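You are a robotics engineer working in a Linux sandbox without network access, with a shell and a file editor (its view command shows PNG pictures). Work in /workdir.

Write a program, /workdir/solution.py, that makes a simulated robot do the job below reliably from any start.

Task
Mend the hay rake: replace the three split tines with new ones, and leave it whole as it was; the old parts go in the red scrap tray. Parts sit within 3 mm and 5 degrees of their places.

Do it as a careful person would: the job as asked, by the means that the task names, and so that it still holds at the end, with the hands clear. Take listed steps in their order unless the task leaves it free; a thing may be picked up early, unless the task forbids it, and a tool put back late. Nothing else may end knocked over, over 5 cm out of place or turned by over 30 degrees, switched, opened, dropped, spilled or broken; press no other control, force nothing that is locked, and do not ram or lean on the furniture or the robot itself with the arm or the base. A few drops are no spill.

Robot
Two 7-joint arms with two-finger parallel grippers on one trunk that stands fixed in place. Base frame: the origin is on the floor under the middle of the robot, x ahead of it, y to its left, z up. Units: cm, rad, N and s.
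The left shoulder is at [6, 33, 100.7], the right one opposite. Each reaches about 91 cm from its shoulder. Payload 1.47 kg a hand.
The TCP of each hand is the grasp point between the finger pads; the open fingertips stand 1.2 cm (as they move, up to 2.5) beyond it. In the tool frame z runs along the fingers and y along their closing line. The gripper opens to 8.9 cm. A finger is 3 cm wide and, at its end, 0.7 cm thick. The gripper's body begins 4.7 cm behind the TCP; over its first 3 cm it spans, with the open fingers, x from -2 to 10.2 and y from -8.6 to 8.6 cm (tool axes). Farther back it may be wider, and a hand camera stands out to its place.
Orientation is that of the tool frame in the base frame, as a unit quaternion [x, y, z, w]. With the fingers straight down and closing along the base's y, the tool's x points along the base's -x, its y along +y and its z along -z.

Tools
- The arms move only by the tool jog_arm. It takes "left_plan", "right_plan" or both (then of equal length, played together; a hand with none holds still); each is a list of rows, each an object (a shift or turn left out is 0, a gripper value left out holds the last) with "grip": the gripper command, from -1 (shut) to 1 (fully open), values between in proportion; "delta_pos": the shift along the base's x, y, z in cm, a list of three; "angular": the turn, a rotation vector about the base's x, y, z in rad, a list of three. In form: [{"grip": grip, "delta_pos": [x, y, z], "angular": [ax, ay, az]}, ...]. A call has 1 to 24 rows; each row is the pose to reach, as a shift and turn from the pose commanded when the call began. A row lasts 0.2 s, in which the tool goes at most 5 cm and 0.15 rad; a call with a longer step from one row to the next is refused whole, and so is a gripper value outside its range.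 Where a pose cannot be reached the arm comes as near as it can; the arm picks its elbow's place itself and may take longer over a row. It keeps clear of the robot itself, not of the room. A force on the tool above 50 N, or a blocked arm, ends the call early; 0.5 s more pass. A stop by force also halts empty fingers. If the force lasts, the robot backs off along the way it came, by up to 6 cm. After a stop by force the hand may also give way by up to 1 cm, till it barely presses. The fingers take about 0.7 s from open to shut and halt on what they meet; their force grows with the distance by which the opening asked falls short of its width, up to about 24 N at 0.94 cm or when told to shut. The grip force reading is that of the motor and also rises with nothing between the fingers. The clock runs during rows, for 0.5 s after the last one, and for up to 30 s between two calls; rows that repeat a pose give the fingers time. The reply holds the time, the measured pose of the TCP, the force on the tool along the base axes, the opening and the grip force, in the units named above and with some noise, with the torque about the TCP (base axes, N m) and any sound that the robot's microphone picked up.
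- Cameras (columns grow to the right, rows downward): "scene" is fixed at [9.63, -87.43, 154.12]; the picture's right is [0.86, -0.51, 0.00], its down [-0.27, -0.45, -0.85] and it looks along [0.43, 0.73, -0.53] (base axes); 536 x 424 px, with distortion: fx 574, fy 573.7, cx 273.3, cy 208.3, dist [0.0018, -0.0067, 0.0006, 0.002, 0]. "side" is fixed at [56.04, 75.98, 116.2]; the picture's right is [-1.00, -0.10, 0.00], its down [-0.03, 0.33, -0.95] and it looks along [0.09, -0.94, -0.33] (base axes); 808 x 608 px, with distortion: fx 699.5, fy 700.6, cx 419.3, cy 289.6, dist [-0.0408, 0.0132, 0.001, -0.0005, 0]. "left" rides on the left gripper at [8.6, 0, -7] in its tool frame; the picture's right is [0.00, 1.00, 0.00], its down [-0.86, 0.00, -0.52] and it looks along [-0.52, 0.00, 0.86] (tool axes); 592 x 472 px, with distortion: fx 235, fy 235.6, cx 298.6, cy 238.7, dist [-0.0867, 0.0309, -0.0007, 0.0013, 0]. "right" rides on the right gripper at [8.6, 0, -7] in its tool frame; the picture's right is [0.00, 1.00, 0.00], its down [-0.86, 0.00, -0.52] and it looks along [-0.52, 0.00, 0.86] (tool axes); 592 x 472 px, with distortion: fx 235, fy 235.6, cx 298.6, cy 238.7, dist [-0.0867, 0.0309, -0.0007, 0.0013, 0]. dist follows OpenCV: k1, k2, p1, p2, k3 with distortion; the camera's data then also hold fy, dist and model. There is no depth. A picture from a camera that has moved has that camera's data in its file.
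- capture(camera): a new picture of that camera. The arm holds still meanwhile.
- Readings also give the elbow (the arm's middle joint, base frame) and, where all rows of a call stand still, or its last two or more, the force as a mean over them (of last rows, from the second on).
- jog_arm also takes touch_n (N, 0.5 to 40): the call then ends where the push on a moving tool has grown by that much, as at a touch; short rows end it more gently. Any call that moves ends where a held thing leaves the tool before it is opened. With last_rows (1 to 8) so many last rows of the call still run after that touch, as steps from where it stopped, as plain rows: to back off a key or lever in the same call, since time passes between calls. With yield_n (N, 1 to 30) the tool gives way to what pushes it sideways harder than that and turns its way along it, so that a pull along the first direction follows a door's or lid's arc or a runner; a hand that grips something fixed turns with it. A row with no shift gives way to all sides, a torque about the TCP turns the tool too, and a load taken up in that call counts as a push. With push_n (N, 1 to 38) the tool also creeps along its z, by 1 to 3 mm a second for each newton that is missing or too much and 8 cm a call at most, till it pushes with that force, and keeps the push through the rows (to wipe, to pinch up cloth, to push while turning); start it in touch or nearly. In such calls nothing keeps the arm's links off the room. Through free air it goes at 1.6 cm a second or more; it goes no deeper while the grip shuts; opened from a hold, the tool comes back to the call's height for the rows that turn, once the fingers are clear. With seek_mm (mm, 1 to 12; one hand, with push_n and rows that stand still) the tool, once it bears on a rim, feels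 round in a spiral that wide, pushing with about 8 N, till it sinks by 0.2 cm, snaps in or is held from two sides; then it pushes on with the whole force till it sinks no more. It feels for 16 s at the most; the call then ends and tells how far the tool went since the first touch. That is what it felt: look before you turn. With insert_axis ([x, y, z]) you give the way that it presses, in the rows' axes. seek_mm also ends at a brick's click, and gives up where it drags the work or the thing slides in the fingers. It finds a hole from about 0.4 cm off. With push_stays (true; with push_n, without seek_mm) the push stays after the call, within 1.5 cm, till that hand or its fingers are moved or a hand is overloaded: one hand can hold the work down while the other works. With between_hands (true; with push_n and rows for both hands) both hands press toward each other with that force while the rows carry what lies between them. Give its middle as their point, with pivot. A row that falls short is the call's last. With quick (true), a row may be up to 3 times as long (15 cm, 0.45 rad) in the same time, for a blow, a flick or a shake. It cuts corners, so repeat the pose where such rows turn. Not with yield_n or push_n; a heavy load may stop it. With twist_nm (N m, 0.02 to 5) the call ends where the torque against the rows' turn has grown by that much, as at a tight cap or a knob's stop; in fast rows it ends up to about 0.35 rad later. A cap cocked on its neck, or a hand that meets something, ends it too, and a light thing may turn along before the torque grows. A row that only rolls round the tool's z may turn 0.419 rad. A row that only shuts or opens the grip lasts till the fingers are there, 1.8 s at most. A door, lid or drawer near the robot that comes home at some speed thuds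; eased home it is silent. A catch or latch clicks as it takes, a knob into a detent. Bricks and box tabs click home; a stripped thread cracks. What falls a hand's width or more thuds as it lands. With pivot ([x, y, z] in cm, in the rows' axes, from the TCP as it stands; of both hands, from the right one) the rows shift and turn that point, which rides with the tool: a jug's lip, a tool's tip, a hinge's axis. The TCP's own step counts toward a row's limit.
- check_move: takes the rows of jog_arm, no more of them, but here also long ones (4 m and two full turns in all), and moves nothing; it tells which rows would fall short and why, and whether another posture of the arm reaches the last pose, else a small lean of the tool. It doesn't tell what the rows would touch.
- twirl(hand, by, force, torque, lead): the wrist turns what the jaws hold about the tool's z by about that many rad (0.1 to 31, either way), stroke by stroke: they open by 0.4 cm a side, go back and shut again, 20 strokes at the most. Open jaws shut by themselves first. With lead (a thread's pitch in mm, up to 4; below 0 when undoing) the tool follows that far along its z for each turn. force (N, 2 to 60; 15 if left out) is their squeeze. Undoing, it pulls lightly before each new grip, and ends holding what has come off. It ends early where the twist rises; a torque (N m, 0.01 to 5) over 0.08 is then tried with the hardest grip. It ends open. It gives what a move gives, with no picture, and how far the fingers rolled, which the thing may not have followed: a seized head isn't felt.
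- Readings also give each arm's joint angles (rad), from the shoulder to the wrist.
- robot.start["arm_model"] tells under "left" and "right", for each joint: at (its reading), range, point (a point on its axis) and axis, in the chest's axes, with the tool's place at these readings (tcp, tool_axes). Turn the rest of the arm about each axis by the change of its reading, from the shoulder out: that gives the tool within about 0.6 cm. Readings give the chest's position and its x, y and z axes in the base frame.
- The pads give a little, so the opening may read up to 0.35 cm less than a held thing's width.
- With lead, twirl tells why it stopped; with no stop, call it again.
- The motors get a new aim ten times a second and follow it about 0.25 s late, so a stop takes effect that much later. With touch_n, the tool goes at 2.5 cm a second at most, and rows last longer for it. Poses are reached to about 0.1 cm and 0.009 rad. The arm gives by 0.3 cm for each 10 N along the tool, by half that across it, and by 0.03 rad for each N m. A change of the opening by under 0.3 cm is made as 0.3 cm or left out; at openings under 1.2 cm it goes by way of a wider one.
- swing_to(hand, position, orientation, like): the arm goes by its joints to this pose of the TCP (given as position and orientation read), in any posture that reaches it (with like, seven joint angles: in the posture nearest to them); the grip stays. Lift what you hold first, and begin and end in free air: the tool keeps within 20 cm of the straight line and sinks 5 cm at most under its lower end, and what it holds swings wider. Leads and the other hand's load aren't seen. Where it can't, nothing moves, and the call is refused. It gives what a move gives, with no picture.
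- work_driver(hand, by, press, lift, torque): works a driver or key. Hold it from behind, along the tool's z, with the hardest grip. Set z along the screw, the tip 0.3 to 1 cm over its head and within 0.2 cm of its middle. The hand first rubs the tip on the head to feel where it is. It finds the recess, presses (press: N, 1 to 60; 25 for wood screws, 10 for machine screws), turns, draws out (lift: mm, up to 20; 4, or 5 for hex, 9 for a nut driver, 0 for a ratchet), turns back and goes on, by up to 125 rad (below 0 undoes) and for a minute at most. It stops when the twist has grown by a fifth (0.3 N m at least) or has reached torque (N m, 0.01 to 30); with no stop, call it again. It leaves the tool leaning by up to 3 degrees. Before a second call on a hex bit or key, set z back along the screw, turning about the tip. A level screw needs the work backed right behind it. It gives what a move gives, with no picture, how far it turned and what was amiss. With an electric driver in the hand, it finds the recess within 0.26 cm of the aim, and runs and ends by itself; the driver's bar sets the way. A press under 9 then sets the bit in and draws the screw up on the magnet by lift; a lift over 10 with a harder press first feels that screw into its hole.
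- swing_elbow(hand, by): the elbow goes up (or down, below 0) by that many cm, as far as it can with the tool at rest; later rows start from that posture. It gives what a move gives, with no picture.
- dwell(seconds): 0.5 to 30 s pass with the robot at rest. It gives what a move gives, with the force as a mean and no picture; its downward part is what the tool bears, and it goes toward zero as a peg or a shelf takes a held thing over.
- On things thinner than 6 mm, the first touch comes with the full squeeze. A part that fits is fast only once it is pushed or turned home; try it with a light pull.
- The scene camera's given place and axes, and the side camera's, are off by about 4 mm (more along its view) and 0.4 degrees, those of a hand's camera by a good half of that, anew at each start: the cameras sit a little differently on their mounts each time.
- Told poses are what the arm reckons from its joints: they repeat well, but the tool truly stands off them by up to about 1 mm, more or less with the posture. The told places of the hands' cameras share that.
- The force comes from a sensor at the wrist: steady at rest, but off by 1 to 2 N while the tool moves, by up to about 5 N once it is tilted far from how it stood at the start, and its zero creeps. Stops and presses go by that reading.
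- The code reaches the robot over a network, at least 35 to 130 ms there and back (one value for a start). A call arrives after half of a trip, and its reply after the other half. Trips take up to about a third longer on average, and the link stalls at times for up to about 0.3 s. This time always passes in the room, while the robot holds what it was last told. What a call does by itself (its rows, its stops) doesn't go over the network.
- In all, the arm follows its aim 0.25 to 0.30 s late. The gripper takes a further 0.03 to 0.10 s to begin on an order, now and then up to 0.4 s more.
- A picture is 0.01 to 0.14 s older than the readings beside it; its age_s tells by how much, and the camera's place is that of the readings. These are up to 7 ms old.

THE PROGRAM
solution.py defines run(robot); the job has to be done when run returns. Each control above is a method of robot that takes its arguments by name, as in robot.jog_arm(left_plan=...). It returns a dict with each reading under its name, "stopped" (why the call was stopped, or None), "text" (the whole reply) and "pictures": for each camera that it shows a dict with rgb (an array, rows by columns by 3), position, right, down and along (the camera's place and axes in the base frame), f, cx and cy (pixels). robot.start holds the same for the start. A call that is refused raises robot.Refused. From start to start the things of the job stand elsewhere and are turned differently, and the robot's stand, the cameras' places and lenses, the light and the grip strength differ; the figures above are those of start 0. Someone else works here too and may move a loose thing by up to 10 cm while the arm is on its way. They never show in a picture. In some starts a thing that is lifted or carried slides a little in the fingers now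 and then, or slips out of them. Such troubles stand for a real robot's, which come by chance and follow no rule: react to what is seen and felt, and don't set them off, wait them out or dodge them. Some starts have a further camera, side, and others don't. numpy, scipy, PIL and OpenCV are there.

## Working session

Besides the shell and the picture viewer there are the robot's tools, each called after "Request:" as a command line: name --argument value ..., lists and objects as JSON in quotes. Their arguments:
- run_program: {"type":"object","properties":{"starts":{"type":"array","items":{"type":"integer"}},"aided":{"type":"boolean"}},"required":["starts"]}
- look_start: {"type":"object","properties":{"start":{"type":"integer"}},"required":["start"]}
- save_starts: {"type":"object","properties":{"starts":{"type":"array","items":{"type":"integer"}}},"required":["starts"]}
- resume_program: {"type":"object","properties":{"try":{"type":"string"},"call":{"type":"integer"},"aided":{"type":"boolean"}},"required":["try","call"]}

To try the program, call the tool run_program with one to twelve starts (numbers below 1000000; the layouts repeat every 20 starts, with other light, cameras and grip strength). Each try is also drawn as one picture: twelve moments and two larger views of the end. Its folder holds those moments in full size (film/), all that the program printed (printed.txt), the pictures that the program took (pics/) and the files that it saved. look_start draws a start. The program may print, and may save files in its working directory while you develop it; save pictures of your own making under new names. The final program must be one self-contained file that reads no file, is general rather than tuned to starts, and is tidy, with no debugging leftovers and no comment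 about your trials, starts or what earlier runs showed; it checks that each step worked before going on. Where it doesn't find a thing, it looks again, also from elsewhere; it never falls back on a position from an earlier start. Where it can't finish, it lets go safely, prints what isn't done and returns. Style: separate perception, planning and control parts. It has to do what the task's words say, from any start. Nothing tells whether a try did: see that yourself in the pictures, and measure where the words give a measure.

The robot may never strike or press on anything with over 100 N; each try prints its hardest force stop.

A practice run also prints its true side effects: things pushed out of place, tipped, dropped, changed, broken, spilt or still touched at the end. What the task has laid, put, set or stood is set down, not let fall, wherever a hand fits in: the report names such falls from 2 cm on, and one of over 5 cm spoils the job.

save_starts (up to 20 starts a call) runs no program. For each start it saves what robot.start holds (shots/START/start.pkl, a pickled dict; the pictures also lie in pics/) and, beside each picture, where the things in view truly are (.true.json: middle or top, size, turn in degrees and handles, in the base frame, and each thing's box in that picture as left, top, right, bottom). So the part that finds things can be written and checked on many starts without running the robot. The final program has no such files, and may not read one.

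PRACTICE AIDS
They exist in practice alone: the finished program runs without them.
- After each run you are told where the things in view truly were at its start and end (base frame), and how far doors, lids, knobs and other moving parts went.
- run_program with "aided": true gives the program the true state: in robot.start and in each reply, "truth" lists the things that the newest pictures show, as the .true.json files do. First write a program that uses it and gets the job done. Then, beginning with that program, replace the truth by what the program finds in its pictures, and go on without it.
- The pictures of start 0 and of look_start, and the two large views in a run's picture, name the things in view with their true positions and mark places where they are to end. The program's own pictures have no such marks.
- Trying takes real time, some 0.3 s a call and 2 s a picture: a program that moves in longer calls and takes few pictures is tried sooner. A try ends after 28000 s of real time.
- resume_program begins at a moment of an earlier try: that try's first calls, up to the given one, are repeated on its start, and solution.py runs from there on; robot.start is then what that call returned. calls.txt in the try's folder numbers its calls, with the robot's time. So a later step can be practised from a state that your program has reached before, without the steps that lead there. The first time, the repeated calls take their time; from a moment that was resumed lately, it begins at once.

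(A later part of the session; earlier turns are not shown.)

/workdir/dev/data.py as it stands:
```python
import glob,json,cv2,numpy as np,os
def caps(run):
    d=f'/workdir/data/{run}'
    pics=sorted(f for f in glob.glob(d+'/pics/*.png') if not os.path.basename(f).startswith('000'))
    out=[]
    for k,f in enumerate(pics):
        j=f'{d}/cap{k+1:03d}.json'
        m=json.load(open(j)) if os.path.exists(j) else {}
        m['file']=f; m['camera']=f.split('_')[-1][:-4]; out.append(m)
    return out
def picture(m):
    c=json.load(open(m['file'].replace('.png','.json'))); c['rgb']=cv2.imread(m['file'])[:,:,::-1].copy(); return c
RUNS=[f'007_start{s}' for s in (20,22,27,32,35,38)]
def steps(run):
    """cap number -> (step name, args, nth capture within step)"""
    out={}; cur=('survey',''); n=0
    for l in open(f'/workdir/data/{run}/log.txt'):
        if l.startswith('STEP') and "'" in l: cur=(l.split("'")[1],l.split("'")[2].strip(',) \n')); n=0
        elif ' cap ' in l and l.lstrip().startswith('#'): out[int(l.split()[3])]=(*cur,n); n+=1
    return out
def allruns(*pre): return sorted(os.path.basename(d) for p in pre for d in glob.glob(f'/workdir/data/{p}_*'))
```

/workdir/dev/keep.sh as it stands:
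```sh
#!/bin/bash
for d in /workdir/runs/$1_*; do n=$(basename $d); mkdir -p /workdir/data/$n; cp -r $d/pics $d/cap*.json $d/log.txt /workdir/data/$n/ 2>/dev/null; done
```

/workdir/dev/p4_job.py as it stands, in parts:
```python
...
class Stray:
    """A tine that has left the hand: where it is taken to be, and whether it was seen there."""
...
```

Request:
run_program --starts '[81,82,83,85,86,87,89,90]' --aided true

```text
start 81: the program ran to its end; ended at 1221 s after 800 calls; force stops 0; side effects: rake split was dropped, not set down; rake split was dropped, not set down; picture: runs/011_start81/film.png
truly, at the start (base frame, cm): ash tine middle [53.7, 31.3, 82.5], turned -96.0 degrees; ash tine middle [67.5, 43.1, 80.3], turned -74.0 degrees; ash tine middle [52.6, 20.2, 82.5], turned -96.0 degrees; ash tine middle [52.0, 14.6, 82.5], turned -96.0 degrees; ash tine middle [51.5, 9.0, 82.5], turned -96.0 degrees; ash tine middle [68.9, 38.3, 80.3], turned -74.0 degrees; ash tine middle [70.3, 33.5, 80.3], turned -74.0 degrees; ash tine middle [49.8, -7.7, 82.5], turned -96.0 degrees; ash tine middle [49.2, -13.2, 82.5], turned -96.0 degrees; split tine middle [53.2, 25.8, 82.5], turned -96.0 degrees; split tine middle [50.9, 3.5, 82.5], turned -96.0 degrees; split tine middle [50.4, -2.1, 82.5], turned -96.0 degrees; red scrap tray top [59.9, -22.0, 74.4], turned -96.0 degrees; red scrap tray middle [59.9, -22.0, 75.5], turned -96.0 degrees; tine block middle [68.9, 38.3, 75.5], turned -74.0 degrees
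truly, at the end (base frame, cm): ash tine middle [53.7, 31.3, 82.5], turned -96.0 degrees; ash tine middle [50.9, 3.5, 82.5], turned -9.0 degrees; ash tine middle [52.6, 20.2, 82.5], turned -96.0 degrees; ash tine middle [52.0, 14.6, 82.5], turned -96.0 degrees; ash tine middle [51.5, 9.0, 82.5], turned -96.0 degrees; ash tine middle [53.2, 25.8, 82.5], turned -87.0 degrees; ash tine middle [66.4, 1.6, 74.7], turned -19.0 degrees; ash tine middle [49.8, -7.7, 82.5], turned -96.0 degrees; ash tine middle [49.2, -13.2, 82.5], turned -96.0 degrees; split tine middle [62.6, -22.2, 75.1], turned 177.0 degrees; split tine middle [65.6, -15.7, 76.7], turned 16.0 degrees; split tine middle [56.3, -19.1, 75.1], turned 14.0 degrees; red scrap tray top [59.8, -22.1, 74.4], turned -93.0 degrees
discard: the right hand did not get there (injected: the held thing left the tool)
discard: the right hand did not get there (injected: the held thing left the tool)
discard: the right hand did not get there (injected: the held thing left the tool)
gather: the fingers did not close on the tine
gather: the fingers did not close on the tine
discard: the right hand did not get there (injected: the held thing left the tool)
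turn_over: the right hand did not get there (injected: the held thing left the tool)
turn_over: the right hand did not get there (injected: the held thing left the tool)
insert: the left hand did not get there (injected: the held thing left the tool)
insert: the left hand did not get there (injected: the held thing left the tool)
take_spare: the new tine is not where it was
take_spare: there is no way to get a new tine
take_spare: there is no way to get a new tine
take_spare: the new tine is not where it was
Not done: hole 3 holds no tine

start 82: the program ran to its end; ended at 966 s after 622 calls; force stops 0; side effects: rake tine on the floor; rake split was dropped, not set down; picture: runs/011_start82/film.png
truly, at the start (base frame, cm): ash tine middle [48.0, 31.7, 82.5], turned -85.0 degrees; ash tine middle [61.9, 46.4, 80.3], turned -77.0 degrees; ash tine middle [49.0, 20.5, 82.5], turned -85.0 degrees; ash tine middle [49.5, 15.0, 82.5], turned -85.0 degrees; ash tine middle [50.0, 9.4, 82.5], turned -85.0 degrees; ash tine middle [63.1, 41.5, 80.3], turned -77.0 degrees; ash tine middle [64.2, 36.7, 80.3], turned -77.0 degrees; ash tine middle [51.5, -7.4, 82.5], turned -85.0 degrees; ash tine middle [52.0, -12.9, 82.5], turned -85.0 degrees; split tine middle [48.5, 26.1, 82.5], turned -85.0 degrees; split tine middle [50.5, 3.8, 82.5], turned -85.0 degrees; split tine middle [51.0, -1.8, 82.5], turned -85.0 degrees; red scrap tray top [64.1, -19.5, 74.4], turned -85.0 degrees; tine block middle [63.1, 41.5, 75.5], turned -77.0 degrees; red scrap tray middle [64.1, -19.5, 75.5], turned -85.0 degrees
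truly, at the end (base frame, cm): ash tine middle [48.0, 31.7, 82.5], turned -85.0 degrees; ash tine middle [24.4, 39.5, 0.7], turned 85.0 degrees; ash tine middle [49.0, 20.5, 82.5], turned -85.0 degrees; ash tine middle [49.5, 15.0, 82.5], turned -85.0 degrees; ash tine middle [50.0, 9.4, 82.5], turned -85.0 degrees; ash tine middle [48.5, 26.1, 82.5], turned -109.0 degrees; ash tine middle [50.5, 3.8, 82.5], turned 56.0 degrees; ash tine middle [51.5, -7.4, 82.5], turned -85.0 degrees; ash tine middle [52.0, -12.9, 82.5], turned -85.0 degrees; split tine middle [64.7, -16.9, 75.1], turned 5.0 degrees; split tine middle [60.6, -17.1, 75.1], turned -175.0 degrees; split tine middle [68.0, -14.2, 76.2], turned -41.0 degrees; red scrap tray top [64.1, -19.5, 74.4], turned -85.0 degrees; tine block middle [63.0, 41.5, 75.5], turned -77.0 degrees
discard: the right hand did not get there (injected: the held thing left the tool)
discard: the right hand did not get there (injected: the held thing left the tool)
discard: the right hand did not get there (injected: the held thing left the tool)
insert: the left hand did not get there (injected: the held thing left the tool)
insert: the left hand did not get there (injected: the held thing left the tool)
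take_spare: the new tine is not where it was
insert: the left hand did not get there (injected: the held thing left the tool)
take_spare: the new tine is not where it was
take_spare: the new tine is not where it was
take_spare: there is no way to get a new tine
take_spare: there is no way to get a new tine
Not done: hole 3 holds no tine

start 83: the program ran to its end; ended at 1327 s after 856 calls; force stops 0; side effects: rake split was dropped, not set down; rake split was dropped, not set down; picture: runs/011_start83/film.png
truly, at the start (base frame, cm): ash tine middle [49.0, 37.7, 82.5], turned -89.0 degrees; ash tine middle [67.3, 44.8, 80.3], turned -99.0 degrees; ash tine middle [49.1, 26.5, 82.5], turned -89.0 degrees; ash tine middle [49.2, 20.9, 82.5], turned -89.0 degrees; ash tine middle [49.3, 15.3, 82.5], turned -89.0 degrees; ash tine middle [66.6, 39.8, 80.3], turned -99.0 degrees; ash tine middle [65.8, 34.9, 80.3], turned -99.0 degrees; ash tine middle [49.6, -1.5, 82.5], turned -89.0 degrees; ash tine middle [49.6, -7.1, 82.5], turned -89.0 degrees; split tine middle [49.1, 32.1, 82.5], turned -89.0 degrees; split tine middle [49.4, 9.7, 82.5], turned -89.0 degrees; split tine middle [49.5, 4.1, 82.5], turned -89.0 degrees; red scrap tray top [61.2, -14.5, 74.4], turned -89.0 degrees; red scrap tray middle [61.2, -14.5, 75.5], turned -89.0 degrees; hay rake leaflet middle [82.0, 3.1, 87.3], turned -85.0 degrees
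truly, at the end (base frame, cm): ash tine middle [49.0, 37.7, 82.5], turned -89.0 degrees; ash tine middle [56.4, 29.1, 74.7], turned -2.0 degrees; ash tine middle [49.1, 26.5, 82.5], turned -89.0 degrees; ash tine middle [49.2, 20.9, 82.5], turned -89.0 degrees; ash tine middle [49.3, 15.3, 82.5], turned -89.0 degrees; ash tine middle [49.1, 32.1, 82.5], turned -67.0 degrees; ash tine middle [49.4, 9.7, 82.5], turned 124.0 degrees; ash tine middle [49.6, -1.5, 82.5], turned -89.0 degrees; ash tine middle [49.6, -7.1, 82.5], turned -89.0 degrees; split tine middle [58.5, -12.0, 75.1], turned 1.0 degrees; split tine middle [60.6, -21.4, 75.1], turned -109.0 degrees; split tine middle [65.5, -12.4, 75.1], turned 6.0 degrees; red scrap tray top [61.3, -14.5, 74.4], turned -89.0 degrees; tine block middle [66.3, 39.9, 75.5], turned -101.0 degrees
discard: the right hand did not get there (injected: the held thing left the tool)
discard: the right hand did not get there (injected: the held thing left the tool)
discard: the right hand did not get there (injected: the held thing left the tool)
gather: the fingers did not close on the tine
insert: the left hand did not get there (injected: the held thing left the tool)
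take_spare: the new tine is not where it was
insert: the left hand did not get there (injected: the held thing left the tool)
search: a fallen tine is not to be seen
insert: the left hand did not get there (injected: the held thing left the tool)
insert: the left hand did not get there (injected: the held thing left the tool)
search: a fallen tine is not to be seen
insert: the left hand did not get there (injected: the held thing left the tool)
insert: the left hand did not get there (injected: the held thing left the tool)
insert: the left hand did not get there (injected: the held thing left the tool)
gather: the left hand did not get there (stopped in row 3 (left hand): the held thing left the tool; the commanded pose is now the measured one)
gather: the fingers did not close on the tine
gather: the fingers did not close on the tine
gather: the fingers did not close on the tine
gather: the fingers did not close on the tine
Not done: hole 3 holds no tine

start 85: the program ran to its end; ended at 1306 s after 866 calls; force stops 0; side effects: none; picture: runs/011_start85/film.png
truly, at the start (base frame, cm): ash tine middle [49.9, 33.1, 82.5], turned -92.0 degrees; ash tine middle [56.8, 44.6, 80.3], turned -61.0 degrees; ash tine middle [49.5, 21.9, 82.5], turned -92.0 degrees; ash tine middle [49.3, 16.3, 82.5], turned -92.0 degrees; ash tine middle [49.1, 10.7, 82.5], turned -92.0 degrees; ash tine middle [59.2, 40.2, 80.3], turned -61.0 degrees; ash tine middle [61.5, 35.8, 80.3], turned -61.0 degrees; ash tine middle [48.4, -6.0, 82.5], turned -92.0 degrees; ash tine middle [48.2, -11.6, 82.5], turned -92.0 degrees; split tine middle [49.7, 27.5, 82.5], turned -92.0 degrees; split tine middle [48.9, 5.1, 82.5], turned -92.0 degrees; split tine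 middle [48.7, -0.5, 82.5], turned -92.0 degrees; red scrap tray top [59.5, -19.7, 74.4], turned -92.0 degrees; tine block middle [59.2, 40.2, 75.5], turned -61.0 degrees; red scrap tray middle [59.5, -19.7, 75.5], turned -92.0 degrees
truly, at the end (base frame, cm): ash tine middle [49.9, 33.1, 82.5], turned -92.0 degrees; ash tine middle [48.7, -0.5, 82.5], turned 46.0 degrees; ash tine middle [49.5, 21.9, 82.5], turned -92.0 degrees; ash tine middle [49.3, 16.3, 82.5], turned -92.0 degrees; ash tine middle [49.1, 10.7, 82.5], turned -92.0 degrees; ash tine middle [49.7, 27.5, 82.5], turned -99.0 degrees; ash tine middle [48.9, 5.1, 82.5], turned -79.0 degrees; ash tine middle [48.4, -6.0, 82.5], turned -92.0 degrees; ash tine middle [48.2, -11.6, 82.5], turned -92.0 degrees; split tine middle [62.3, -22.0, 75.1], turned 179.0 degrees; split tine middle [60.6, -17.2, 75.1], turned -9.0 degrees; split tine middle [57.2, -17.0, 75.1], turned 178.0 degrees; red scrap tray top [59.5, -19.6, 74.4], turned -92.0 degrees; tine block middle [59.1, 40.2, 75.5], turned -61.0 degrees
discard: the right hand did not get there (injected: the held thing left the tool)
search: a fallen tine is not to be seen
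discard: the right hand did not get there (injected: the held thing left the tool)
search: a fallen tine is not to be seen
discard: the hand met something before it was down
discard: the hand met something before it was down
discard: the right hand did not get there (injected: the held thing left the tool)
discard: the left hand did not get there (stopped in row 5 (left hand): the held thing left the tool; the commanded pose is now the measured one)
insert: the left hand did not get there (injected: the held thing left the tool)
insert: the left hand did not get there (injected: the held thing left the tool)
search: a fallen tine is not to be seen
search: a fallen tine is not to be seen
insert: the left hand did not get there (injected: the held thing left the tool)
insert: the left hand did not get there (injected: the held thing left the tool)
The rake is mended.

start 86: the program ran to its end; ended at 1046 s after 678 calls; force stops 0; side effects: none; picture: runs/011_start86/film.png
truly, at the start (base frame, cm): ash tine middle [48.2, 28.5, 82.5], turned -87.0 degrees; ash tine middle [56.1, 34.8, 80.3], turned -50.0 degrees; ash tine middle [48.8, 17.3, 82.5], turned -87.0 degrees; ash tine middle [49.1, 11.7, 82.5], turned -87.0 degrees; ash tine middle [49.3, 6.1, 82.5], turned -87.0 degrees; ash tine middle [59.4, 31.0, 80.3], turned -50.0 degrees; ash tine middle [62.6, 27.2, 80.3], turned -50.0 degrees; ash tine middle [50.2, -10.6, 82.5], turned -87.0 degrees; ash tine middle [50.5, -16.2, 82.5], turned -87.0 degrees; split tine middle [48.5, 22.9, 82.5], turned -87.0 degrees; split tine middle [49.6, 0.5, 82.5], turned -87.0 degrees; split tine middle [49.9, -5.1, 82.5], turned -87.0 degrees; red scrap tray top [62.3, -23.3, 74.4], turned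 -87.0 degrees; tine block middle [59.4, 31.0, 75.5], turned -50.0 degrees; red scrap tray middle [62.3, -23.3, 75.5], turned -87.0 degrees
truly, at the end (base frame, cm): ash tine middle [48.2, 28.5, 82.5], turned -87.0 degrees; ash tine middle [48.5, 22.9, 82.5], turned -96.0 degrees; ash tine middle [48.8, 17.3, 82.5], turned -87.0 degrees; ash tine middle [49.1, 11.7, 82.5], turned -87.0 degrees; ash tine middle [49.3, 6.1, 82.5], turned -87.0 degrees; ash tine middle [59.5, 6.6, 74.7], turned -27.0 degrees; ash tine middle [49.6, 0.5, 82.5], turned 74.0 degrees; ash tine middle [50.2, -10.6, 82.5], turned -87.0 degrees; ash tine middle [50.5, -16.2, 82.5], turned -87.0 degrees; split tine middle [61.6, -25.8, 75.1], turned -180.0 degrees; split tine middle [58.7, -20.9, 75.1], turned 0.0 degrees; split tine middle [64.9, -25.7, 75.1], turned 1.0 degrees; red scrap tray top [61.6, -23.7, 74.4], turned -91.0 degrees; tine block middle [59.4, 31.0, 75.5], turned -50.0 degrees
discard: the right hand did not get there (injected: the held thing left the tool)
discard: the right hand did not get there (injected: the held thing left the tool)
discard: the right hand did not get there (injected: the held thing left the tool)
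discard: the right hand did not get there (injected: the held thing left the tool)
insert: the left hand did not get there (injected: the held thing left the tool)
insert: the left hand did not get there (injected: the held thing left the tool)
search: a fallen tine is not to be seen
take_spare: there is no way to get a new tine
take_spare: there is no way to get a new tine
take_spare: there is no way to get a new tine
take_spare: there is no way to get a new tine
Not done: hole 3 holds no tine

start 87: the program ran to its end; ended at 797 s after 515 calls; force stops 0; side effects: rake split was dropped, not set down; picture: runs/011_start87/film.png
truly, at the start (base frame, cm): ash tine middle [53.1, 22.1, 82.5], turned -96.0 degrees; ash tine middle [62.1, 29.7, 80.3], turned -88.0 degrees; ash tine middle [51.9, 10.9, 82.5], turned -96.0 degrees; ash tine middle [51.2, 5.4, 82.5], turned -96.0 degrees; ash tine middle [50.6, -0.2, 82.5], turned -96.0 degrees; ash tine middle [62.2, 24.7, 80.3], turned -88.0 degrees; ash tine middle [62.4, 19.7, 80.3], turned -88.0 degrees; ash tine middle [48.7, -16.9, 82.5], turned -96.0 degrees; ash tine middle [48.1, -22.5, 82.5], turned -96.0 degrees; split tine middle [52.5, 16.5, 82.5], turned -96.0 degrees; split tine middle [50.0, -5.8, 82.5], turned -96.0 degrees; split tine middle [49.4, -11.3, 82.5], turned -96.0 degrees; red scrap tray top [58.7, -31.3, 74.4], turned -96.0 degrees; tine block middle [62.2, 24.7, 75.5], turned -88.0 degrees
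truly, at the end (base frame, cm): ash tine middle [53.1, 22.1, 82.5], turned -96.0 degrees; ash tine middle [50.0, -5.8, 82.5], turned 158.0 degrees; ash tine middle [51.9, 10.9, 82.5], turned -96.0 degrees; ash tine middle [51.2, 5.4, 82.5], turned -96.0 degrees; ash tine middle [50.6, -0.2, 82.5], turned -96.0 degrees; ash tine middle [52.5, 16.5, 82.5], turned -85.0 degrees; ash tine middle [38.6, 1.0, 74.7], turned 174.0 degrees; ash tine middle [48.7, -16.9, 82.5], turned -96.0 degrees; ash tine middle [48.1, -22.5, 82.5], turned -96.0 degrees; split tine middle [64.8, -6.0, 74.7], turned -29.0 degrees; split tine middle [55.6, -33.2, 75.1], turned -6.0 degrees; split tine middle [61.9, -29.0, 75.1], turned -6.0 degrees; red scrap tray top [58.8, -31.3, 74.4], turned -96.0 degrees; red scrap tray middle [58.8, -31.3, 75.5], turned -96.0 degrees; tine block middle [62.2, 24.7, 75.5], turned -88.0 degrees
discard: the right hand did not get there (injected: the held thing left the tool)
discard: the right hand did not get there (injected: the held thing left the tool)
discard: the right hand did not get there (injected: the held thing left the tool)
gather: there is no way to grip the fallen tine
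gather: there is no way to grip the fallen tine
insert: the left hand did not get there (injected: the held thing left the tool)
insert: the left hand did not get there (injected: the held thing left the tool)
gather: there is no way to grip the fallen tine
gather: there is no way to grip the fallen tine
insert: the left hand did not get there (injected: the held thing left the tool)
gather: there is no way to grip the fallen tine
gather: there is no way to grip the fallen tine
gather: there is no way to grip the fallen tine
gather: there is no way to grip the fallen tine
Not done: hole 3 holds no tine; only 2 of the split tines are in the tray

start 89: the program ran to its end; ended at 1157 s after 765 calls; force stops 0; side effects: rake split was dropped, not set down; rake split was dropped, not set down; picture: runs/011_start89/film.png
truly, at the start (base frame, cm): ash tine middle [46.0, 29.0, 82.5], turned -86.0 degrees; ash tine middle [60.0, 44.5, 80.3], turned -113.0 degrees; ash tine middle [46.8, 17.8, 82.5], turned -86.0 degrees; ash tine middle [47.3, 12.2, 82.5], turned -86.0 degrees; ash tine middle [47.7, 6.6, 82.5], turned -86.0 degrees; ash tine middle [58.0, 39.9, 80.3], turned -113.0 degrees; ash tine middle [56.0, 35.3, 80.3], turned -113.0 degrees; ash tine middle [49.0, -10.1, 82.5], turned -86.0 degrees; ash tine middle [49.4, -15.7, 82.5], turned -86.0 degrees; split tine middle [46.4, 23.4, 82.5], turned -86.0 degrees; split tine middle [48.1, 1.0, 82.5], turned -86.0 degrees; split tine middle [48.6, -4.5, 82.5], turned -86.0 degrees; red scrap tray top [61.5, -22.4, 74.4], turned -86.0 degrees; red scrap tray middle [61.5, -22.4, 75.5], turned -86.0 degrees; tine block middle [58.0, 39.9, 75.5], turned -113.0 degrees; hay rake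 leaflet middle [80.3, 9.0, 87.3], turned -78.0 degrees
truly, at the end (base frame, cm): ash tine middle [46.0, 29.0, 82.5], turned -86.0 degrees; ash tine middle [48.1, 1.0, 82.5], turned 16.0 degrees; ash tine middle [46.8, 17.8, 82.5], turned -86.0 degrees; ash tine middle [47.3, 12.2, 82.5], turned -86.0 degrees; ash tine middle [47.7, 6.6, 82.5], turned -86.0 degrees; ash tine middle [46.4, 23.4, 82.5], turned -43.0 degrees; ash tine middle [69.7, 9.3, 74.7], turned -168.0 degrees; ash tine middle [49.0, -10.1, 82.5], turned -86.0 degrees; ash tine middle [49.4, -15.7, 82.5], turned -86.0 degrees; split tine middle [59.8, -20.0, 75.1], turned -175.0 degrees; split tine middle [63.2, -22.1, 75.1], turned 9.0 degrees; split tine middle [56.1, -19.9, 75.1], turned -175.0 degrees; red scrap tray top [61.5, -22.4, 74.4], turned -86.0 degrees; tine block middle [58.5, 40.2, 75.5], turned -115.0 degrees
discard: the right hand did not get there (injected: the held thing left the tool)
discard: the right hand did not get there (injected: the held thing left the tool)
discard: the right hand did not get there (injected: the held thing left the tool)
discard: the right hand did not get there (injected: the held thing left the tool)
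turn_over: the right hand did not get there (injected: the held thing left the tool)
insert: the left hand did not get there (injected: the held thing left the tool)
insert: the left hand did not get there (injected: the held thing left the tool)
insert: the left hand did not get there (injected: the held thing left the tool)
insert: the left hand did not get there (injected: the held thing left the tool)
insert: the left hand did not get there (injected: the held thing left the tool)
search: the left arm finds no way there
search: a fallen tine is not to be seen
gather: the fallen tine lies the other way round
gather: the fingers did not close on the tine
gather: there is no way to grip the fallen tine
gather: there is no way to grip the fallen tine
Not done: hole 3 holds no tine

start 90: the program ran to its end; ended at 1592 s after 1046 calls; force stops 0; side effects: rake split was dropped, not set down; rake split was dropped, not set down; picture: runs/011_start90/film.png
truly, at the start (base frame, cm): ash tine middle [54.5, 30.2, 82.5], turned -87.0 degrees; ash tine middle [69.4, 28.8, 80.3], turned -68.0 degrees; ash tine middle [55.1, 19.0, 82.5], turned -87.0 degrees; ash tine middle [55.4, 13.4, 82.5], turned -87.0 degrees; ash tine middle [55.7, 7.9, 82.5], turned -87.0 degrees; ash tine middle [71.3, 24.1, 80.3], turned -68.0 degrees; ash tine middle [73.2, 19.5, 80.3], turned -68.0 degrees; ash tine middle [56.7, -8.9, 82.5], turned -87.0 degrees; ash tine middle [57.0, -14.5, 82.5], turned -87.0 degrees; split tine middle [54.8, 24.6, 82.5], turned -87.0 degrees; split tine middle [56.1, 2.3, 82.5], turned -87.0 degrees; split tine middle [56.4, -3.3, 82.5], turned -87.0 degrees; red scrap tray top [68.8, -21.5, 74.4], turned -87.0 degrees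; red scrap tray middle [68.8, -21.5, 75.5], turned -87.0 degrees
truly, at the end (base frame, cm): ash tine middle [54.5, 30.2, 82.5], turned -87.0 degrees; ash tine middle [54.8, 24.6, 82.5], turned 6.0 degrees; ash tine middle [55.1, 19.0, 82.5], turned -87.0 degrees; ash tine middle [55.4, 13.4, 82.5], turned -87.0 degrees; ash tine middle [55.7, 7.9, 82.5], turned -87.0 degrees; ash tine middle [56.4, -3.3, 82.5], turned 50.0 degrees; ash tine middle [56.1, 2.3, 82.5], turned -38.0 degrees; ash tine middle [56.7, -8.9, 82.5], turned -87.0 degrees; ash tine middle [57.0, -14.5, 82.5], turned -87.0 degrees; split tine middle [65.5, -21.8, 75.1], turned -176.0 degrees; split tine middle [73.0, -20.6, 75.1], turned 168.0 degrees; split tine middle [67.9, -13.8, 75.1], turned 78.0 degrees; red scrap tray top [68.9, -21.5, 74.4], turned -87.0 degrees
discard: the right hand did not get there (injected: the held thing left the tool)
discard: the right hand did not get there (injected: the held thing left the tool)
discard: the right hand did not get there (injected: the held thing left the tool)
discard: the right hand did not get there (injected: the held thing left the tool)
turn_over: the rows must be a list of 1 to 24 entries
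insert: the left hand did not get there (injected: the held thing left the tool)
insert: the new tine does not go into the hole
turn_over: the left arm finds no way there
insert: the new tine does not go into the hole
insert: the new tine does not go into the hole
insert: the left hand did not get there (injected: the held thing left the tool)
insert: the left hand did not get there (injected: the held thing left the tool)
insert: the new tine does not go into the hole
take_spare: the left hand did not get there (injected: the held thing left the tool)
take_spare: the new tine is not where it was
insert: the left hand did not get there (injected: the held thing left the tool)
The rake is mended.
```

```bash
cd /workdir/dev; ./keep.sh 011; cat > sl.sh <<'E'
#!/bin/bash
# sl.sh run [from-pattern] : step log
grep -E "^(STEP|TROUBLE|DROPPED|grip|close|gather height|scrap|loose\?|plan)" /workdir/data/$1/log.txt | sed 's/np.float64//g; s/array//g; s/Stray(tine=Tine//; s/, tried=.*//; s/\([0-9]\.[0-9][0-9]\)[0-9]*/\1/g; s/  */ /g' | awk '!/^loose/ || $3>0.6' | grep -v "^TROUBLE.*injected" | cut -c1-130
E
chmod +x sl.sh; ./sl.sh 011_start81 | grep -v "^plan" | head -120
```

```text
STEP ('pull', 2)
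STEP ('discard',)
DROPPED [50.8 -3.95 99.03]
STEP ('search', (foot=([51.18, -3.22, 92.45]), axis=([ 0.1 , -0.15, 0.98]), split=True), seen=False
scrap 0 0
STEP ('pull', 2)
STEP ('discard',)
DROPPED [ 62.87 -20.66 99.1 ]
STEP ('search', (foot=([ 63.48, -14.14, 97.97]), axis=([-0.09, -1. , -0. ]), split=True), seen=False
scrap 0 35
STEP ('pull', 3)
STEP ('discard',)
DROPPED [ 62.23 -19.2 99.08]
STEP ('search', (foot=([ 62.51, -12.79, 97.5 ]), axis=([-0.03, -1. , 0.07]), split=True), seen=False
scrap 35 47
loose? 0.92 0.9 [ 56.38 -18.87 75.04] [ 0.24 -0.97 -0. ] 0.56
loose? 0.9 0.83 [ 66.06 -15.51 76.63] [0.06 0.93 0.37] 0.1
STEP ('gather', (foot=([ 65.73, -20.61, 74.58]), axis=([0.06, 0.93, 0.37]), split=True), seen=True
grip right Grip(slant=(-1.57), lean=(0.0), skew=(0.0), height=4.8, play=1.6)
close 0.89 [-0.01 -0.01 0.13] 1.0 0.08
gather height [0.01 0.03 0.06]
TROUBLE the fingers did not close on the tine
STEP ('search', (foot=([ 65.73, -20.61, 74.58]), axis=([0.06, 0.93, 0.37]), split=True), seen=False
scrap 35 47
loose? 0.92 0.9 [ 56.38 -19.02 75.06] [ 0.24 -0.97 -0.01] 0.31
loose? 0.85 0.86 [ 65.9 -15.57 76.6 ] [-0.06 -0.93 -0.37] 0.48
loose? 0.56 0.73 [ 31.13 -38.05 78.27] [0.78 0.28 0.56] 0.0
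STEP ('gather', (foot=([ 66.22, -10.46, 78.61]), axis=([-0.06, -0.93, -0.37]), split=True), seen=True
grip right Grip(slant=(1.57), lean=(0.0), skew=(0.0), height=5.8, play=1.6)
close 0.9 [-0.03 0.03 0.07] -1.0 0.04
gather height [-0.03 -0. 0.06]
TROUBLE the fingers did not close on the tine
STEP ('search', (foot=([ 66.22, -10.46, 78.61]), axis=([-0.06, -0.93, -0.37]), split=True), seen=False
scrap 35 49
STEP ('pull', 7)
STEP ('discard',)
DROPPED [53.1 20.79 98.97]
STEP ('search', (foot=([53.42, 21.63, 92.49]), axis=([ 0.13, -0.13, 0.98]), split=True), seen=False
scrap 49 48
STEP ('pull', 7)
STEP ('turn_over',)
DROPPED [52.02 25.76 99.05]
STEP ('search', (foot=([53.13, 25.89, 92.42]), axis=([-0., 0., 1.]), split=True), seen=False
scrap 49 47
STEP ('pull', 7)
STEP ('turn_over',)
DROPPED [39.5 9.37 90.74]
STEP ('search', (foot=([40.13, 15.83, 89.71]), axis=([-0.09, -1. , -0. ]), split=True), seen=False
scrap 49 49
loose? 0.9 0.98 [40.14 11.68 74.81] [-0.11 -0.99 -0.01] 0.47
loose? 0.84 0.82 [ 65.44 -13.01 78.39] [ 0.7 -0.33 -0.63] 0.07
loose? 0.82 0.82 [ 64.97 -15.43 77.2 ] [ 0.07 -0.89 -0.45] 0.46
loose? 0.81 0.83 [ 65.92 -15.49 76.75] [-0.07 -0.92 -0.4 ] 0.57
loose? 0.67 0.63 [ 56.53 -19.31 75.24] [ 0.25 -0.97 0. ] 0.57
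loose? 0.49 0.73 [ 71.36 -18.69 75.34] [ 0.94 -0.35 0. ] 1.28
STEP ('gather', (foot=([40.75, 17.15, 74.85]), axis=([-0.11, -0.99, -0.01]), split=True), seen=True
grip right Grip(slant=(1.57), lean=(0.0), skew=(0.0), height=5.8, play=1.6)
close 0.97 [-0.08 -0.03 -0.03] 1.0 0.67
gather height [-0. 0.03 0.04]
STEP ('turn_over',)
STEP ('search', (foot=([40.09, 15.86, 74.81]), axis=([-0.09, -1. , -0. ]), split=True), seen=False
scrap 49 39
loose? 0.89 0.97 [39.17 10.4 74.8 ] [-0.09 -1. -0.01] 1.12
loose? 0.84 0.86 [ 64.76 -15.76 77.17] [-0.15 0.87 0.47] 0.69
loose? 0.83 0.7 [ 65.88 -12.79 77.9 ] [ 0.64 -0.4 -0.66] 0.01
loose? 0.61 0.88 [ 66.46 -14.47 77.32] [-0.54 0.69 0.49] 0.0
loose? 0.43 0.61 [65.95 36.38 78.7 ] [ 0.6 0.42 -0.68] 0.81
loose? 0.4 0.62 [ 71.56 -18.07 75.31] [-0.67 0.75 -0. ] 0.0
STEP ('gather', (foot=([39.67, 15.88, 74.83]), axis=([-0.09, -1. , -0.01]), split=True), seen=True
grip right Grip(slant=(1.57), lean=(0.0), skew=(0.0), height=5.8, play=1.6)
close 0.88 [-0.13 -0.05 -0.08] 1.0 1.08
gather height [-0.01 -0. 0.06]
STEP ('discard',)
scrap 49 103
STEP ('take_spare', 7)
STEP ('insert', 7)
DROPPED [53.14 25.91 94.69]
STEP ('search', (foot=([53.17, 25.9 , 87.03]), axis=([-0., -0., 1.]), split=False), seen=False
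loose? 0.87 0.97 [47.2 17.51 75.67] [-0.66 -0.72 -0.22] 0.72
loose? 0.51 0.72 [44.44 -8.63 77.83] [0.35 0.66 0.66] 0.9
loose? 0.35 0.65 [42.21 -9.25 78.82] [ 0.26 -0.64 0.72] 1.05
loose? 0.86 0.96 [47.23 17.48 75.69] [-0.65 -0.72 -0.23] 0.74
STEP ('gather', (foot=([50.83, 21.43, 76.98]), axis=([-0.65, -0.72, -0.23]), split=False), seen=True
grip left Grip(slant=(-2.00), lean=(0.19), skew=(0.0), height=8.3, play=0.8)
close 0.95 [-0.04 0.04 -0.14] 1.0 0.83
gather height [0.07 0. 0.01]
STEP ('turn_over',)
STEP ('search', (foot=([42.8 , 14.84, 74.66]), axis=([-0.58, -0.81, 0. ]), split=False), seen=False
STEP ('take_spare', 7)
STEP ('insert', 7)
STEP ('press', 7)
STEP ('take_spare', 3)
STEP ('insert', 3)
DROPPED [58.92 16.03 99.04]
STEP ('search', (foot=([59.14, 16.12, 91.72]), axis=([-0., -0., 1.]), split=False), seen=False
loose? 0.83 0.98 [59.28 17.3 74.82] [-0.6 -0.8 -0. ] 0.97
loose? 0.48 0.87 [39.71 10.55 74.96] [-0.58 -0.81 -0.01] 0.33
loose? 0.46 0.71 [ 32.88 -12.14 77.26] [0.29 0.91 0.3 ] 0.55
loose? 0.42 0.79 [ 41.5 -17.83 77.99] [0.54 0.65 0.53] 0.27
STEP ('gather', (foot=([62.59, 21.7 , 74.83]), axis=([-0.6, -0.8, -0. ]), split=False), seen=True
grip left Grip(slant=(1.57), lean=(-0.19), skew=(0.0), height=5.8, play=0.8)
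close 0.93 [ 0.01 -0. -0.01] 1.0 1.0
gather height [-0.07 -0.02 0.05]
STEP ('turn_over',)
STEP ('search', (foot=([39.04, 4.88, 76.2 ]), axis=([ 0.1 , 0.99, -0. ]), split=False), seen=False
loose? 0.88 0.99 [39.38 10.44 74.69] [-0.58 -0.81 0. ] 0.79
loose? 0.88 0.84 [66.31 1.7 74.92] [ 0.36 0.93 -0.01] 0.46
loose? 0.84 0.75 [65.72 1.82 75.49] [0.28 0.96 0.06] 0.56
loose? 0.79 0.75 [64.9 3.14 76.98] [ 0.62 0.67 -0.41] 0.33
loose? 0.65 0.74 [64.77 3.2 77.14] [ 0.63 0.66 -0.42] 0.3
loose? 0.63 0.74 [64.69 3.61 77.38] [ 0.66 0.58 -0.48] 0.14
loose? 0.56 0.71 [64.82 1.76 76.51] [-0.46 -0.87 0.19] 0.31
loose? 0.52 0.72 [64.41 3.61 77.67] [-0.65 -0.58 0.49] 0.05
STEP ('gather', (foot=([42.58, 14.92, 74.69]), axis=([-0.58, -0.81, 0. ]), split=False), seen=True
grip left Grip(slant=0.90, lean=(0.0), skew=(0.0), height=5.8, play=1.6)
close 0.97 [ 0.03 -0.01 0. ] 1.0 0.8
gather height [0.02 0.02 0.04]
STEP ('insert', 3)
STEP ('press', 3)
STEP ('take_spare', 2)
```

```bash
cd /workdir/dev; for r in 81 83 89; do echo == $r; grep -B9 "TROUBLE the fingers did not" /workdir/data/011_start$r/log.txt | grep -v "cap " | sed 's/ q=\[[^]]*\]//; s/; the commanded pose is now the measured one//; s/np.float64//g' | cut -c1-150 | awk '/^--/{n++} n<2'; done; grep -B40 "TROUBLE the fingers did not" /workdir/data/011_start83/log.txt | grep "^grip" | sed 's/np.float64//g; s/\([0-9]\.[0-9][0-9]\)[0-9]*/\1/g'
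```

```text
== 81
   #162 jog r t=225.8 p=[66.01, -16.48, 98.98] F=[0.0, 0.5, 0.2] w=2.95 g=0.0  
   #163 jog r t=232.2 p=[65.99, -16.52, 84.38] F=[0.3, 0.6, -0.1] w=2.95 g=0.0  
close 0.89 [-0.01 -0.01  0.13] 1.0 0.08
   #165 jog r t=234.8 p=[66.02, -16.58, 79.46] F=[0.3, 0.5, 0.5] w=2.95 g=0.1  
   #166 jog r t=238.8 p=[65.99, -16.52, 77.53] F=[0.2, 0.5, 0.1] w=2.95 g=0.1  
gather height [0.01 0.03 0.06]
   #167 jog r t=244.8 p=[66.0, -16.52, 77.55] F=[0.3, 0.6, 0.7] w=1.73 g=28.1  
TROUBLE the fingers did not close on the tine
--
   #206 jog r t=305.8 p=[65.88, -16.27, 99.08] F=[0.1, 0.4, 0.4] w=3.01 g=0.0  
   #207 jog r t=312.2 p=[65.83, -16.21, 84.45] F=[0.1, 0.7, 0.5] w=3.01 g=0.1  
close 0.9 [-0.03  0.03  0.07] -1.0 0.04
   #209 jog r t=314.9 p=[65.87, -16.16, 79.52] F=[0.4, 0.5, -0.2] w=3.01 g=0.1  
   #210 jog r t=318.8 p=[65.8, -16.2, 77.59] F=[0.2, 0.6, 0.0] w=3.01 g=0.0  
gather height [-0.03 -0.    0.06]
   #211 jog r t=324.8 p=[65.8, -16.2, 77.59] F=[-0.2, 0.5, 0.1] w=1.73 g=28.3  
TROUBLE the fingers did not close on the tine
== 83
close 0.94 [-0.06  0.08  0.11] 1.0 0.1
   #152 jog r t=219.4 p=[56.52, 4.01, 78.68] F=[-0.1, 0.0, -0.2] w=5.68 g=0.1  
   #153 jog r t=220.2 p=[56.64, 4.04, 78.62] F=[0.2, -0.2, -0.1] w=5.68 g=0.1  
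   #154 jog r t=221.1 p=[56.48, 4.11, 78.52] F=[-0.1, 0.4, -0.2] w=5.68 g=0.1  
   #155 jog r t=221.9 p=[56.56, 3.98, 78.61] F=[0.4, -0.2, -0.1] w=5.68 g=0.0  
   #156 jog r t=226.9 p=[56.66, 4.03, 76.21] F=[0.3, -0.3, 0.1] w=5.68 g=0.1 stopped in row 22 (right hand): the force on the tool changed by as much 
   #157 jog r t=227.7 p=[56.57, 4.14, 76.33] F=[-0.3, -0.2, -0.1] w=5.68 g=0.0  
gather height [ 0.01  0.09 -0.25]
   #158 jog r t=229.1 p=[57.26, 4.09, 76.66] F=[11.4, 3.2, -0.8] w=2.91 g=28.0  
TROUBLE the fingers did not close on the tine
--
   #720 jog l t=1088.5 p=[56.62, 27.07, 98.98] F=[-1.4, -0.2, 0.7] w=5.68 g=0.1  
   #721 jog l t=1095.1 p=[56.47, 27.14, 83.91] F=[-1.2, -0.4, 0.2] w=5.68 g=0.1  
close 0.97 [-0.06  0.06  0.04] 1.0 0.82
   #723 jog l t=1097.8 p=[56.43, 27.17, 78.91] F=[-1.8, -0.3, 0.8] w=5.68 g=0.0  
   #724 jog l t=1101.9 p=[56.5, 27.17, 77.11] F=[-1.4, -0.5, 0.5] w=5.68 g=0.1 stopped in row 17 (left hand): the force on the tool changed by as much
   #725 jog l t=1102.6 p=[56.52, 27.18, 77.27] F=[-1.6, -0.2, 0.2] w=5.68 g=0.0  
gather height [ 0.07 -0.01  0.36]
   #726 jog l t=1104.2 p=[56.82, 26.64, 78.09] F=[-0.2, -6.6, 14.0] w=0.0 g=23.1  
TROUBLE the fingers did not close on the tine
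== 89
   #717 jog r t=1079.8 p=[68.74, 8.26, 99.03] F=[-1.1, 0.6, 1.0] w=2.21 g=0.1  
   #718 jog r t=1086.2 p=[68.78, 8.22, 84.44] F=[-1.1, 0.8, 1.0] w=2.16 g=0.0  
close 0.96 [ 0.05 -0.09 -0.08] 1.0 0.74
   #720 jog r t=1088.9 p=[68.8, 8.14, 79.43] F=[-1.3, 0.6, 1.1] w=2.16 g=0.0  
   #721 jog r t=1092.6 p=[68.7, 8.17, 77.79] F=[-1.8, 0.3, 1.1] w=2.16 g=0.0 stopped in row 16 (right hand): the force on the tool changed by as much 
   #722 jog r t=1093.4 p=[68.8, 8.07, 78.03] F=[-1.0, 0.5, 0.8] w=2.16 g=0.2  
gather height [ 0.01 -0.07  0.61]
   #723 jog r t=1094.7 p=[68.79, 8.09, 78.02] F=[-1.2, 0.6, 0.9] w=0.0 g=22.8  
TROUBLE the fingers did not close on the tine
grip right Grip(slant=(-1.57), lean=(0.0), skew=(-0.69), height=8.3, play=1.6)
grip left Grip(slant=0.78, lean=(0.0), skew=(0.69), height=6.8, play=1.6)
grip left Grip(slant=0.78, lean=(0.0), skew=(0.69), height=6.8, play=1.6)
grip left Grip(slant=(0.69), lean=(0.0), skew=(0.34), height=8.3, play=0.8)
grip left Grip(slant=(-2.35), lean=(0.0), skew=(-0.69), height=3.2, play=1.6)
```

```bash
cd /workdir/dev; for r in 81 82 83 85 86 87 89 90; do echo $r $(grep "^leaflet" /workdir/data/011_start$r/log.txt | tail -1 | sed 's/np.float64//' | cut -c1-90) $(grep -c "^leaflet" /workdir/data/011_start$r/log.txt) $(cat /workdir/data/011_start$r/cap*.json | grep -o '"hay rake leaflet", "centre": [^]]*]' | head -1); done;  ./sl.sh 011_start87 | grep -v "^plan" | grep -A1 "STEP ('gather'" | head -20
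```

```text
81 leaflet 0.87 Oblong(middle=array([76.28, 0.9 , 0. ]), angle=(1.3559899654151184)) 1 "hay rake leaflet", "centre": [85.4, -1.3, 87.3]
82 leaflet 0.17 Oblong(middle=array([ 54.99, -42.36, 0. ]), angle=(1.469816608948609)) 8 "hay rake leaflet", "centre": [80.2, 5.7, 87.3]
83 leaflet 0.85 Oblong(middle=array([72.62, 2.21, 0. ]), angle=(1.6593645481312853)) 1 "hay rake leaflet", "centre": [82.0, 3.1, 87.3]
85 leaflet 0.92 Oblong(middle=array([71.96, -0.96, 0. ]), angle=(1.3819700027169473)) 1 "hay rake leaflet", "centre": [81.3, -2.7, 87.3]
86 leaflet 0.76 Oblong(middle=array([74.3 , -0.48, 0. ]), angle=(1.4183925969560252)) 1 "hay rake leaflet", "centre": [83.5, -2.0, 87.3]
87 leaflet 0.88 Oblong(middle=array([72.44, 7.64, 0. ]), angle=(1.1729539054442057)) 1 "hay rake leaflet", "centre": [81.4, 3.9, 87.3]
89 leaflet 0.8 Oblong(middle=array([71.42, 7.18, 0. ]), angle=(1.772906572344716)) 1 "hay rake leaflet", "centre": [80.3, 9.0, 87.3]
90 leaflet 0.88 Oblong(middle=array([83.68, -0.32, 0. ]), angle=(1.6601211072713895)) 1 "hay rake leaflet", "centre": [92.9, 0.8, 87.3]
STEP ('gather', (foot=([ 78.56, -35.55, 74.57]), axis=([-0.82, 0.58, 0. ]), split=True), seen=True
grip right Grip(slant=(1.13), lean=(0.0), skew=(0.0), height=5.8, play=1.6)
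--
STEP ('gather', (foot=([ 54.62, -15.76, 76.55]), axis=([ 0.94, -0.22, -0.25]), split=True), seen=True
grip right Grip(slant=(-1.57), lean=(0.0), skew=(0.0), height=5.8, play=1.6)
--
STEP ('gather', (foot=([67.35, -1.22, 74.6 ]), axis=([-0.48, -0.88, -0. ]), split=True), seen=True
TROUBLE there is no way to grip the fallen tine
STEP ('gather', (foot=([67.35, -1.22, 74.6 ]), axis=([-0.48, -0.88, -0. ]), split=True), seen=True
TROUBLE there is no way to grip the fallen tine
--
STEP ('gather', (foot=([62.99, -3.24, 74.35]), axis=([-0.9 , 0.44, -0. ]), split=False), seen=True
grip left Grip(slant=(1.57), lean=(0.0), skew=(0.0), height=3.2, play=1.6)
--
STEP ('gather', (foot=([38.12, -4.46, 74.19]), axis=([0.11, 0.99, 0. ]), split=False), seen=True
TROUBLE there is no way to grip the fallen tine
STEP ('gather', (foot=([38.12, -4.46, 74.19]), axis=([0.11, 0.99, 0. ]), split=False), seen=True
TROUBLE there is no way to grip the fallen tine
--
STEP ('gather', (foot=([61.4 , 17.83, 77.36]), axis=([ 0.11, -0.95, -0.31]), split=False), seen=True
```

```bash
cd /workdir/dev; cat > trk.py <<'E'
from lib import *
# track loose tines over captures
for run in allruns(*sys.argv[1:2]):
    if len(sys.argv)>2 and run[9:] not in sys.argv[2:]: continue
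    C=caps(run); S=steps(run); last=None; print(run)
    for k,m in enumerate(C):
        h=m['camera']; L=[(t['name'][0],*t['centre']) for t in m['truth'] if t['name'].endswith('ash tine') and t['tilt']>10 and t['centre'][2]<79]
        if L and L!=last and S[k+1][0] in('search','gather'): print(' ',k+1,S[k+1][0][0],int(m['readings']['clock']),*[l[1:] for l in L],end=';')
        last=L or last
    print()
E
python trk.py 011 82 87 86 | cut -c1-900;  ./sl.sh 011_start82 | grep -v "^plan" | sed -n '/take_spare/,$p' | head -24; ./sl.sh 011_start90 | grep -v "^plan\|^loose" | sed -n '/take_spare/,$p' | head -40
```

```text
011_start82
  66 s 497 (24.4, 39.5, 0.7);  84 s 639 (24.4, 39.5, 0.7) (58.2, 3.5, 74.7);  90 g 690 (24.4, 39.5, 0.7);  91 s 732 (24.4, 39.5, 0.7) (59.9, 10.3, 74.7);  97 g 782 (24.4, 39.5, 0.7);
011_start86
  86 s 628 (65.7, 36.1, 74.7);  93 s 681 (65.7, 36.1, 74.7) (67.4, -8.7, 74.7);  107 g 782 (67.4, -8.7, 74.7);  108 s 810 (59.5, 6.6, 74.7) (67.4, -8.7, 74.7);  126 g 936 (59.5, 6.6, 74.7);
011_start87
  76 s 541 (57.9, -0.9, 74.7);  83 s 614 (38.6, 1.0, 74.7);  90 s 667 (61.8, 12.6, 76.0) (38.6, 1.0, 74.7);  96 g 721 (38.6, 1.0, 74.7);
STEP ('take_spare', 7)
STEP ('insert', 7)
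DROPPED [59.38 37.64 99.02]
STEP ('search', (foot=([59.37, 37.68, 91.42]), axis=([ 0.01, -0. , 1. ]), split=False), seen=False
STEP ('take_spare', 7)
STEP ('insert', 7)
DROPPED [48.52 26.03 94.53]
STEP ('search', (foot=([48.56, 25.97, 86.98]), axis=([-0. , 0.01, 1. ]), split=False), seen=False
STEP ('take_spare', 7)
TROUBLE the new tine is not where it was
STEP ('take_spare', 7)
STEP ('insert', 7)
STEP ('press', 7)
STEP ('take_spare', 3)
STEP ('insert', 3)
DROPPED [50.58 3.66 96.86]
STEP ('search', (foot=([50.57, 3.68, 89.21]), axis=([ 0., -0., 1.]), split=False), seen=False
loose? 0.91 0.98 [58.09 3.48 74.79] [-0.89 -0.46 0. ] 1.22
loose? 0.48 0.64 [72.45 19.89 78.48] [-0.58 -0.59 0.56] 0.5
STEP ('gather', (foot=([62.96, 6.03, 74.77]), axis=([-0.89, -0.46, 0. ]), split=False), seen=True
grip left Grip(slant=(-1.57), lean=(0.0), skew=(0.0), height=5.8, play=1.6)
close 0.97 [ 0.1 0.06 -0.05] 1.0 1.19
gather height [0.02 0.02 0.02]
STEP ('turn_over',)
STEP ('take_spare', 7)
STEP ('insert', 7)
DROPPED [57.32 25.17 98.99]
STEP ('search', (foot=([57.34, 25.22, 91.38]), axis=([ 0., -0., 1.]), split=False), seen=False
STEP ('gather', (foot=([65.08, 26.54, 74.52]), axis=([-0.8 , -0.33, 0.51]), split=False), seen=True
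grip left Grip(slant=0.90, lean=(0.0), skew=(0.0), height=5.8, play=0.8)
close 0.94 [-0.03 -0. 0.11] 1.0 0.29
gather height [-0. -0.01 0.01]
STEP ('insert', 7)
TROUBLE the new tine does not go into the hole
STEP ('turn_over',)
TROUBLE the left arm finds no way there
STEP ('turn_over',)
STEP ('search', (foot=([44.1 , 1.57, 76.71]), axis=([-0.05, 1. , 0. ]), split=False), seen=False
STEP ('gather', (foot=([44.23, 1.67, 74.87]), axis=([-0.05, 1. , -0.01]), split=False), seen=True
grip left Grip(slant=0.90, lean=(0.0), skew=(0.0), height=5.8, play=1.6)
close 0.97 [-0. 0.14 -0.01] 1.0 0.8
gather height [ 0.02 -0.03 0.08]
STEP ('insert', 7)
TROUBLE the new tine does not go into the hole
STEP ('insert', 7)
TROUBLE the new tine does not go into the hole
STEP ('turn_over',)
STEP ('search', (foot=([44.13, 1.56, 75.99]), axis=([-0.07, 1. , -0. ]), split=False), seen=False
STEP ('gather', (foot=([44.19, 1.32, 74.9 ]), axis=([-0.05, 1. , -0.01]), split=False), seen=True
grip left Grip(slant=0.90, lean=(0.0), skew=(0.0), height=5.8, play=1.6)
close 0.97 [-0.01 0.16 -0.03] 1.0 0.82
gather height [-0.05 -0. 0.05]
STEP ('insert', 7)
STEP ('press', 7)
STEP ('take_spare', 3)
STEP ('insert', 3)
DROPPED [73.26 19.42 96.78]
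STEP ('search', (foot=([73.45, 19.58, 89.49]), axis=([-0., 0., 1.]), split=False), seen=False
STEP ('take_spare', 3)
STEP ('insert', 3)
DROPPED [55.76 1.97 94.02]
STEP ('search', (foot=([56.04, 2.1 , 86.99]), axis=([-0. , -0.01, 1. ]), split=False), seen=False
STEP ('gather', (foot=([50.43, 7.63, 74.89]), axis=([-0.96, -0.27, -0. ]), split=False), seen=True
grip left Grip(slant=0.90, lean=(0.0), skew=(0.0), height=5.8, play=1.6)
```

```bash
cd /workdir/dev; awk '/^STEP..insert/{n++} n==2||n==3' /workdir/data/011_start90/log.txt | grep -E "^(STEP|held|hole|proud|plan|TROUBLE)|INHAND|check" | sed 's/np.float64//g; s/array//g; s/\([0-9]\.[0-9][0-9]\)[0-9]*/\1/g; s/  */ /g' | cut -c1-170 | tr '\n' ';' | cut -c1-3500; echo;  awk '/^STEP..insert/{n++} n==3' /workdir/data/011_start90/log.txt | grep -m1 -B4 -A14 proud | sed 's/ q=\[[^]]*\]//; s/; the commanded pose is now the measured one//' | cut -c1-120
```

```text
(no output)
```

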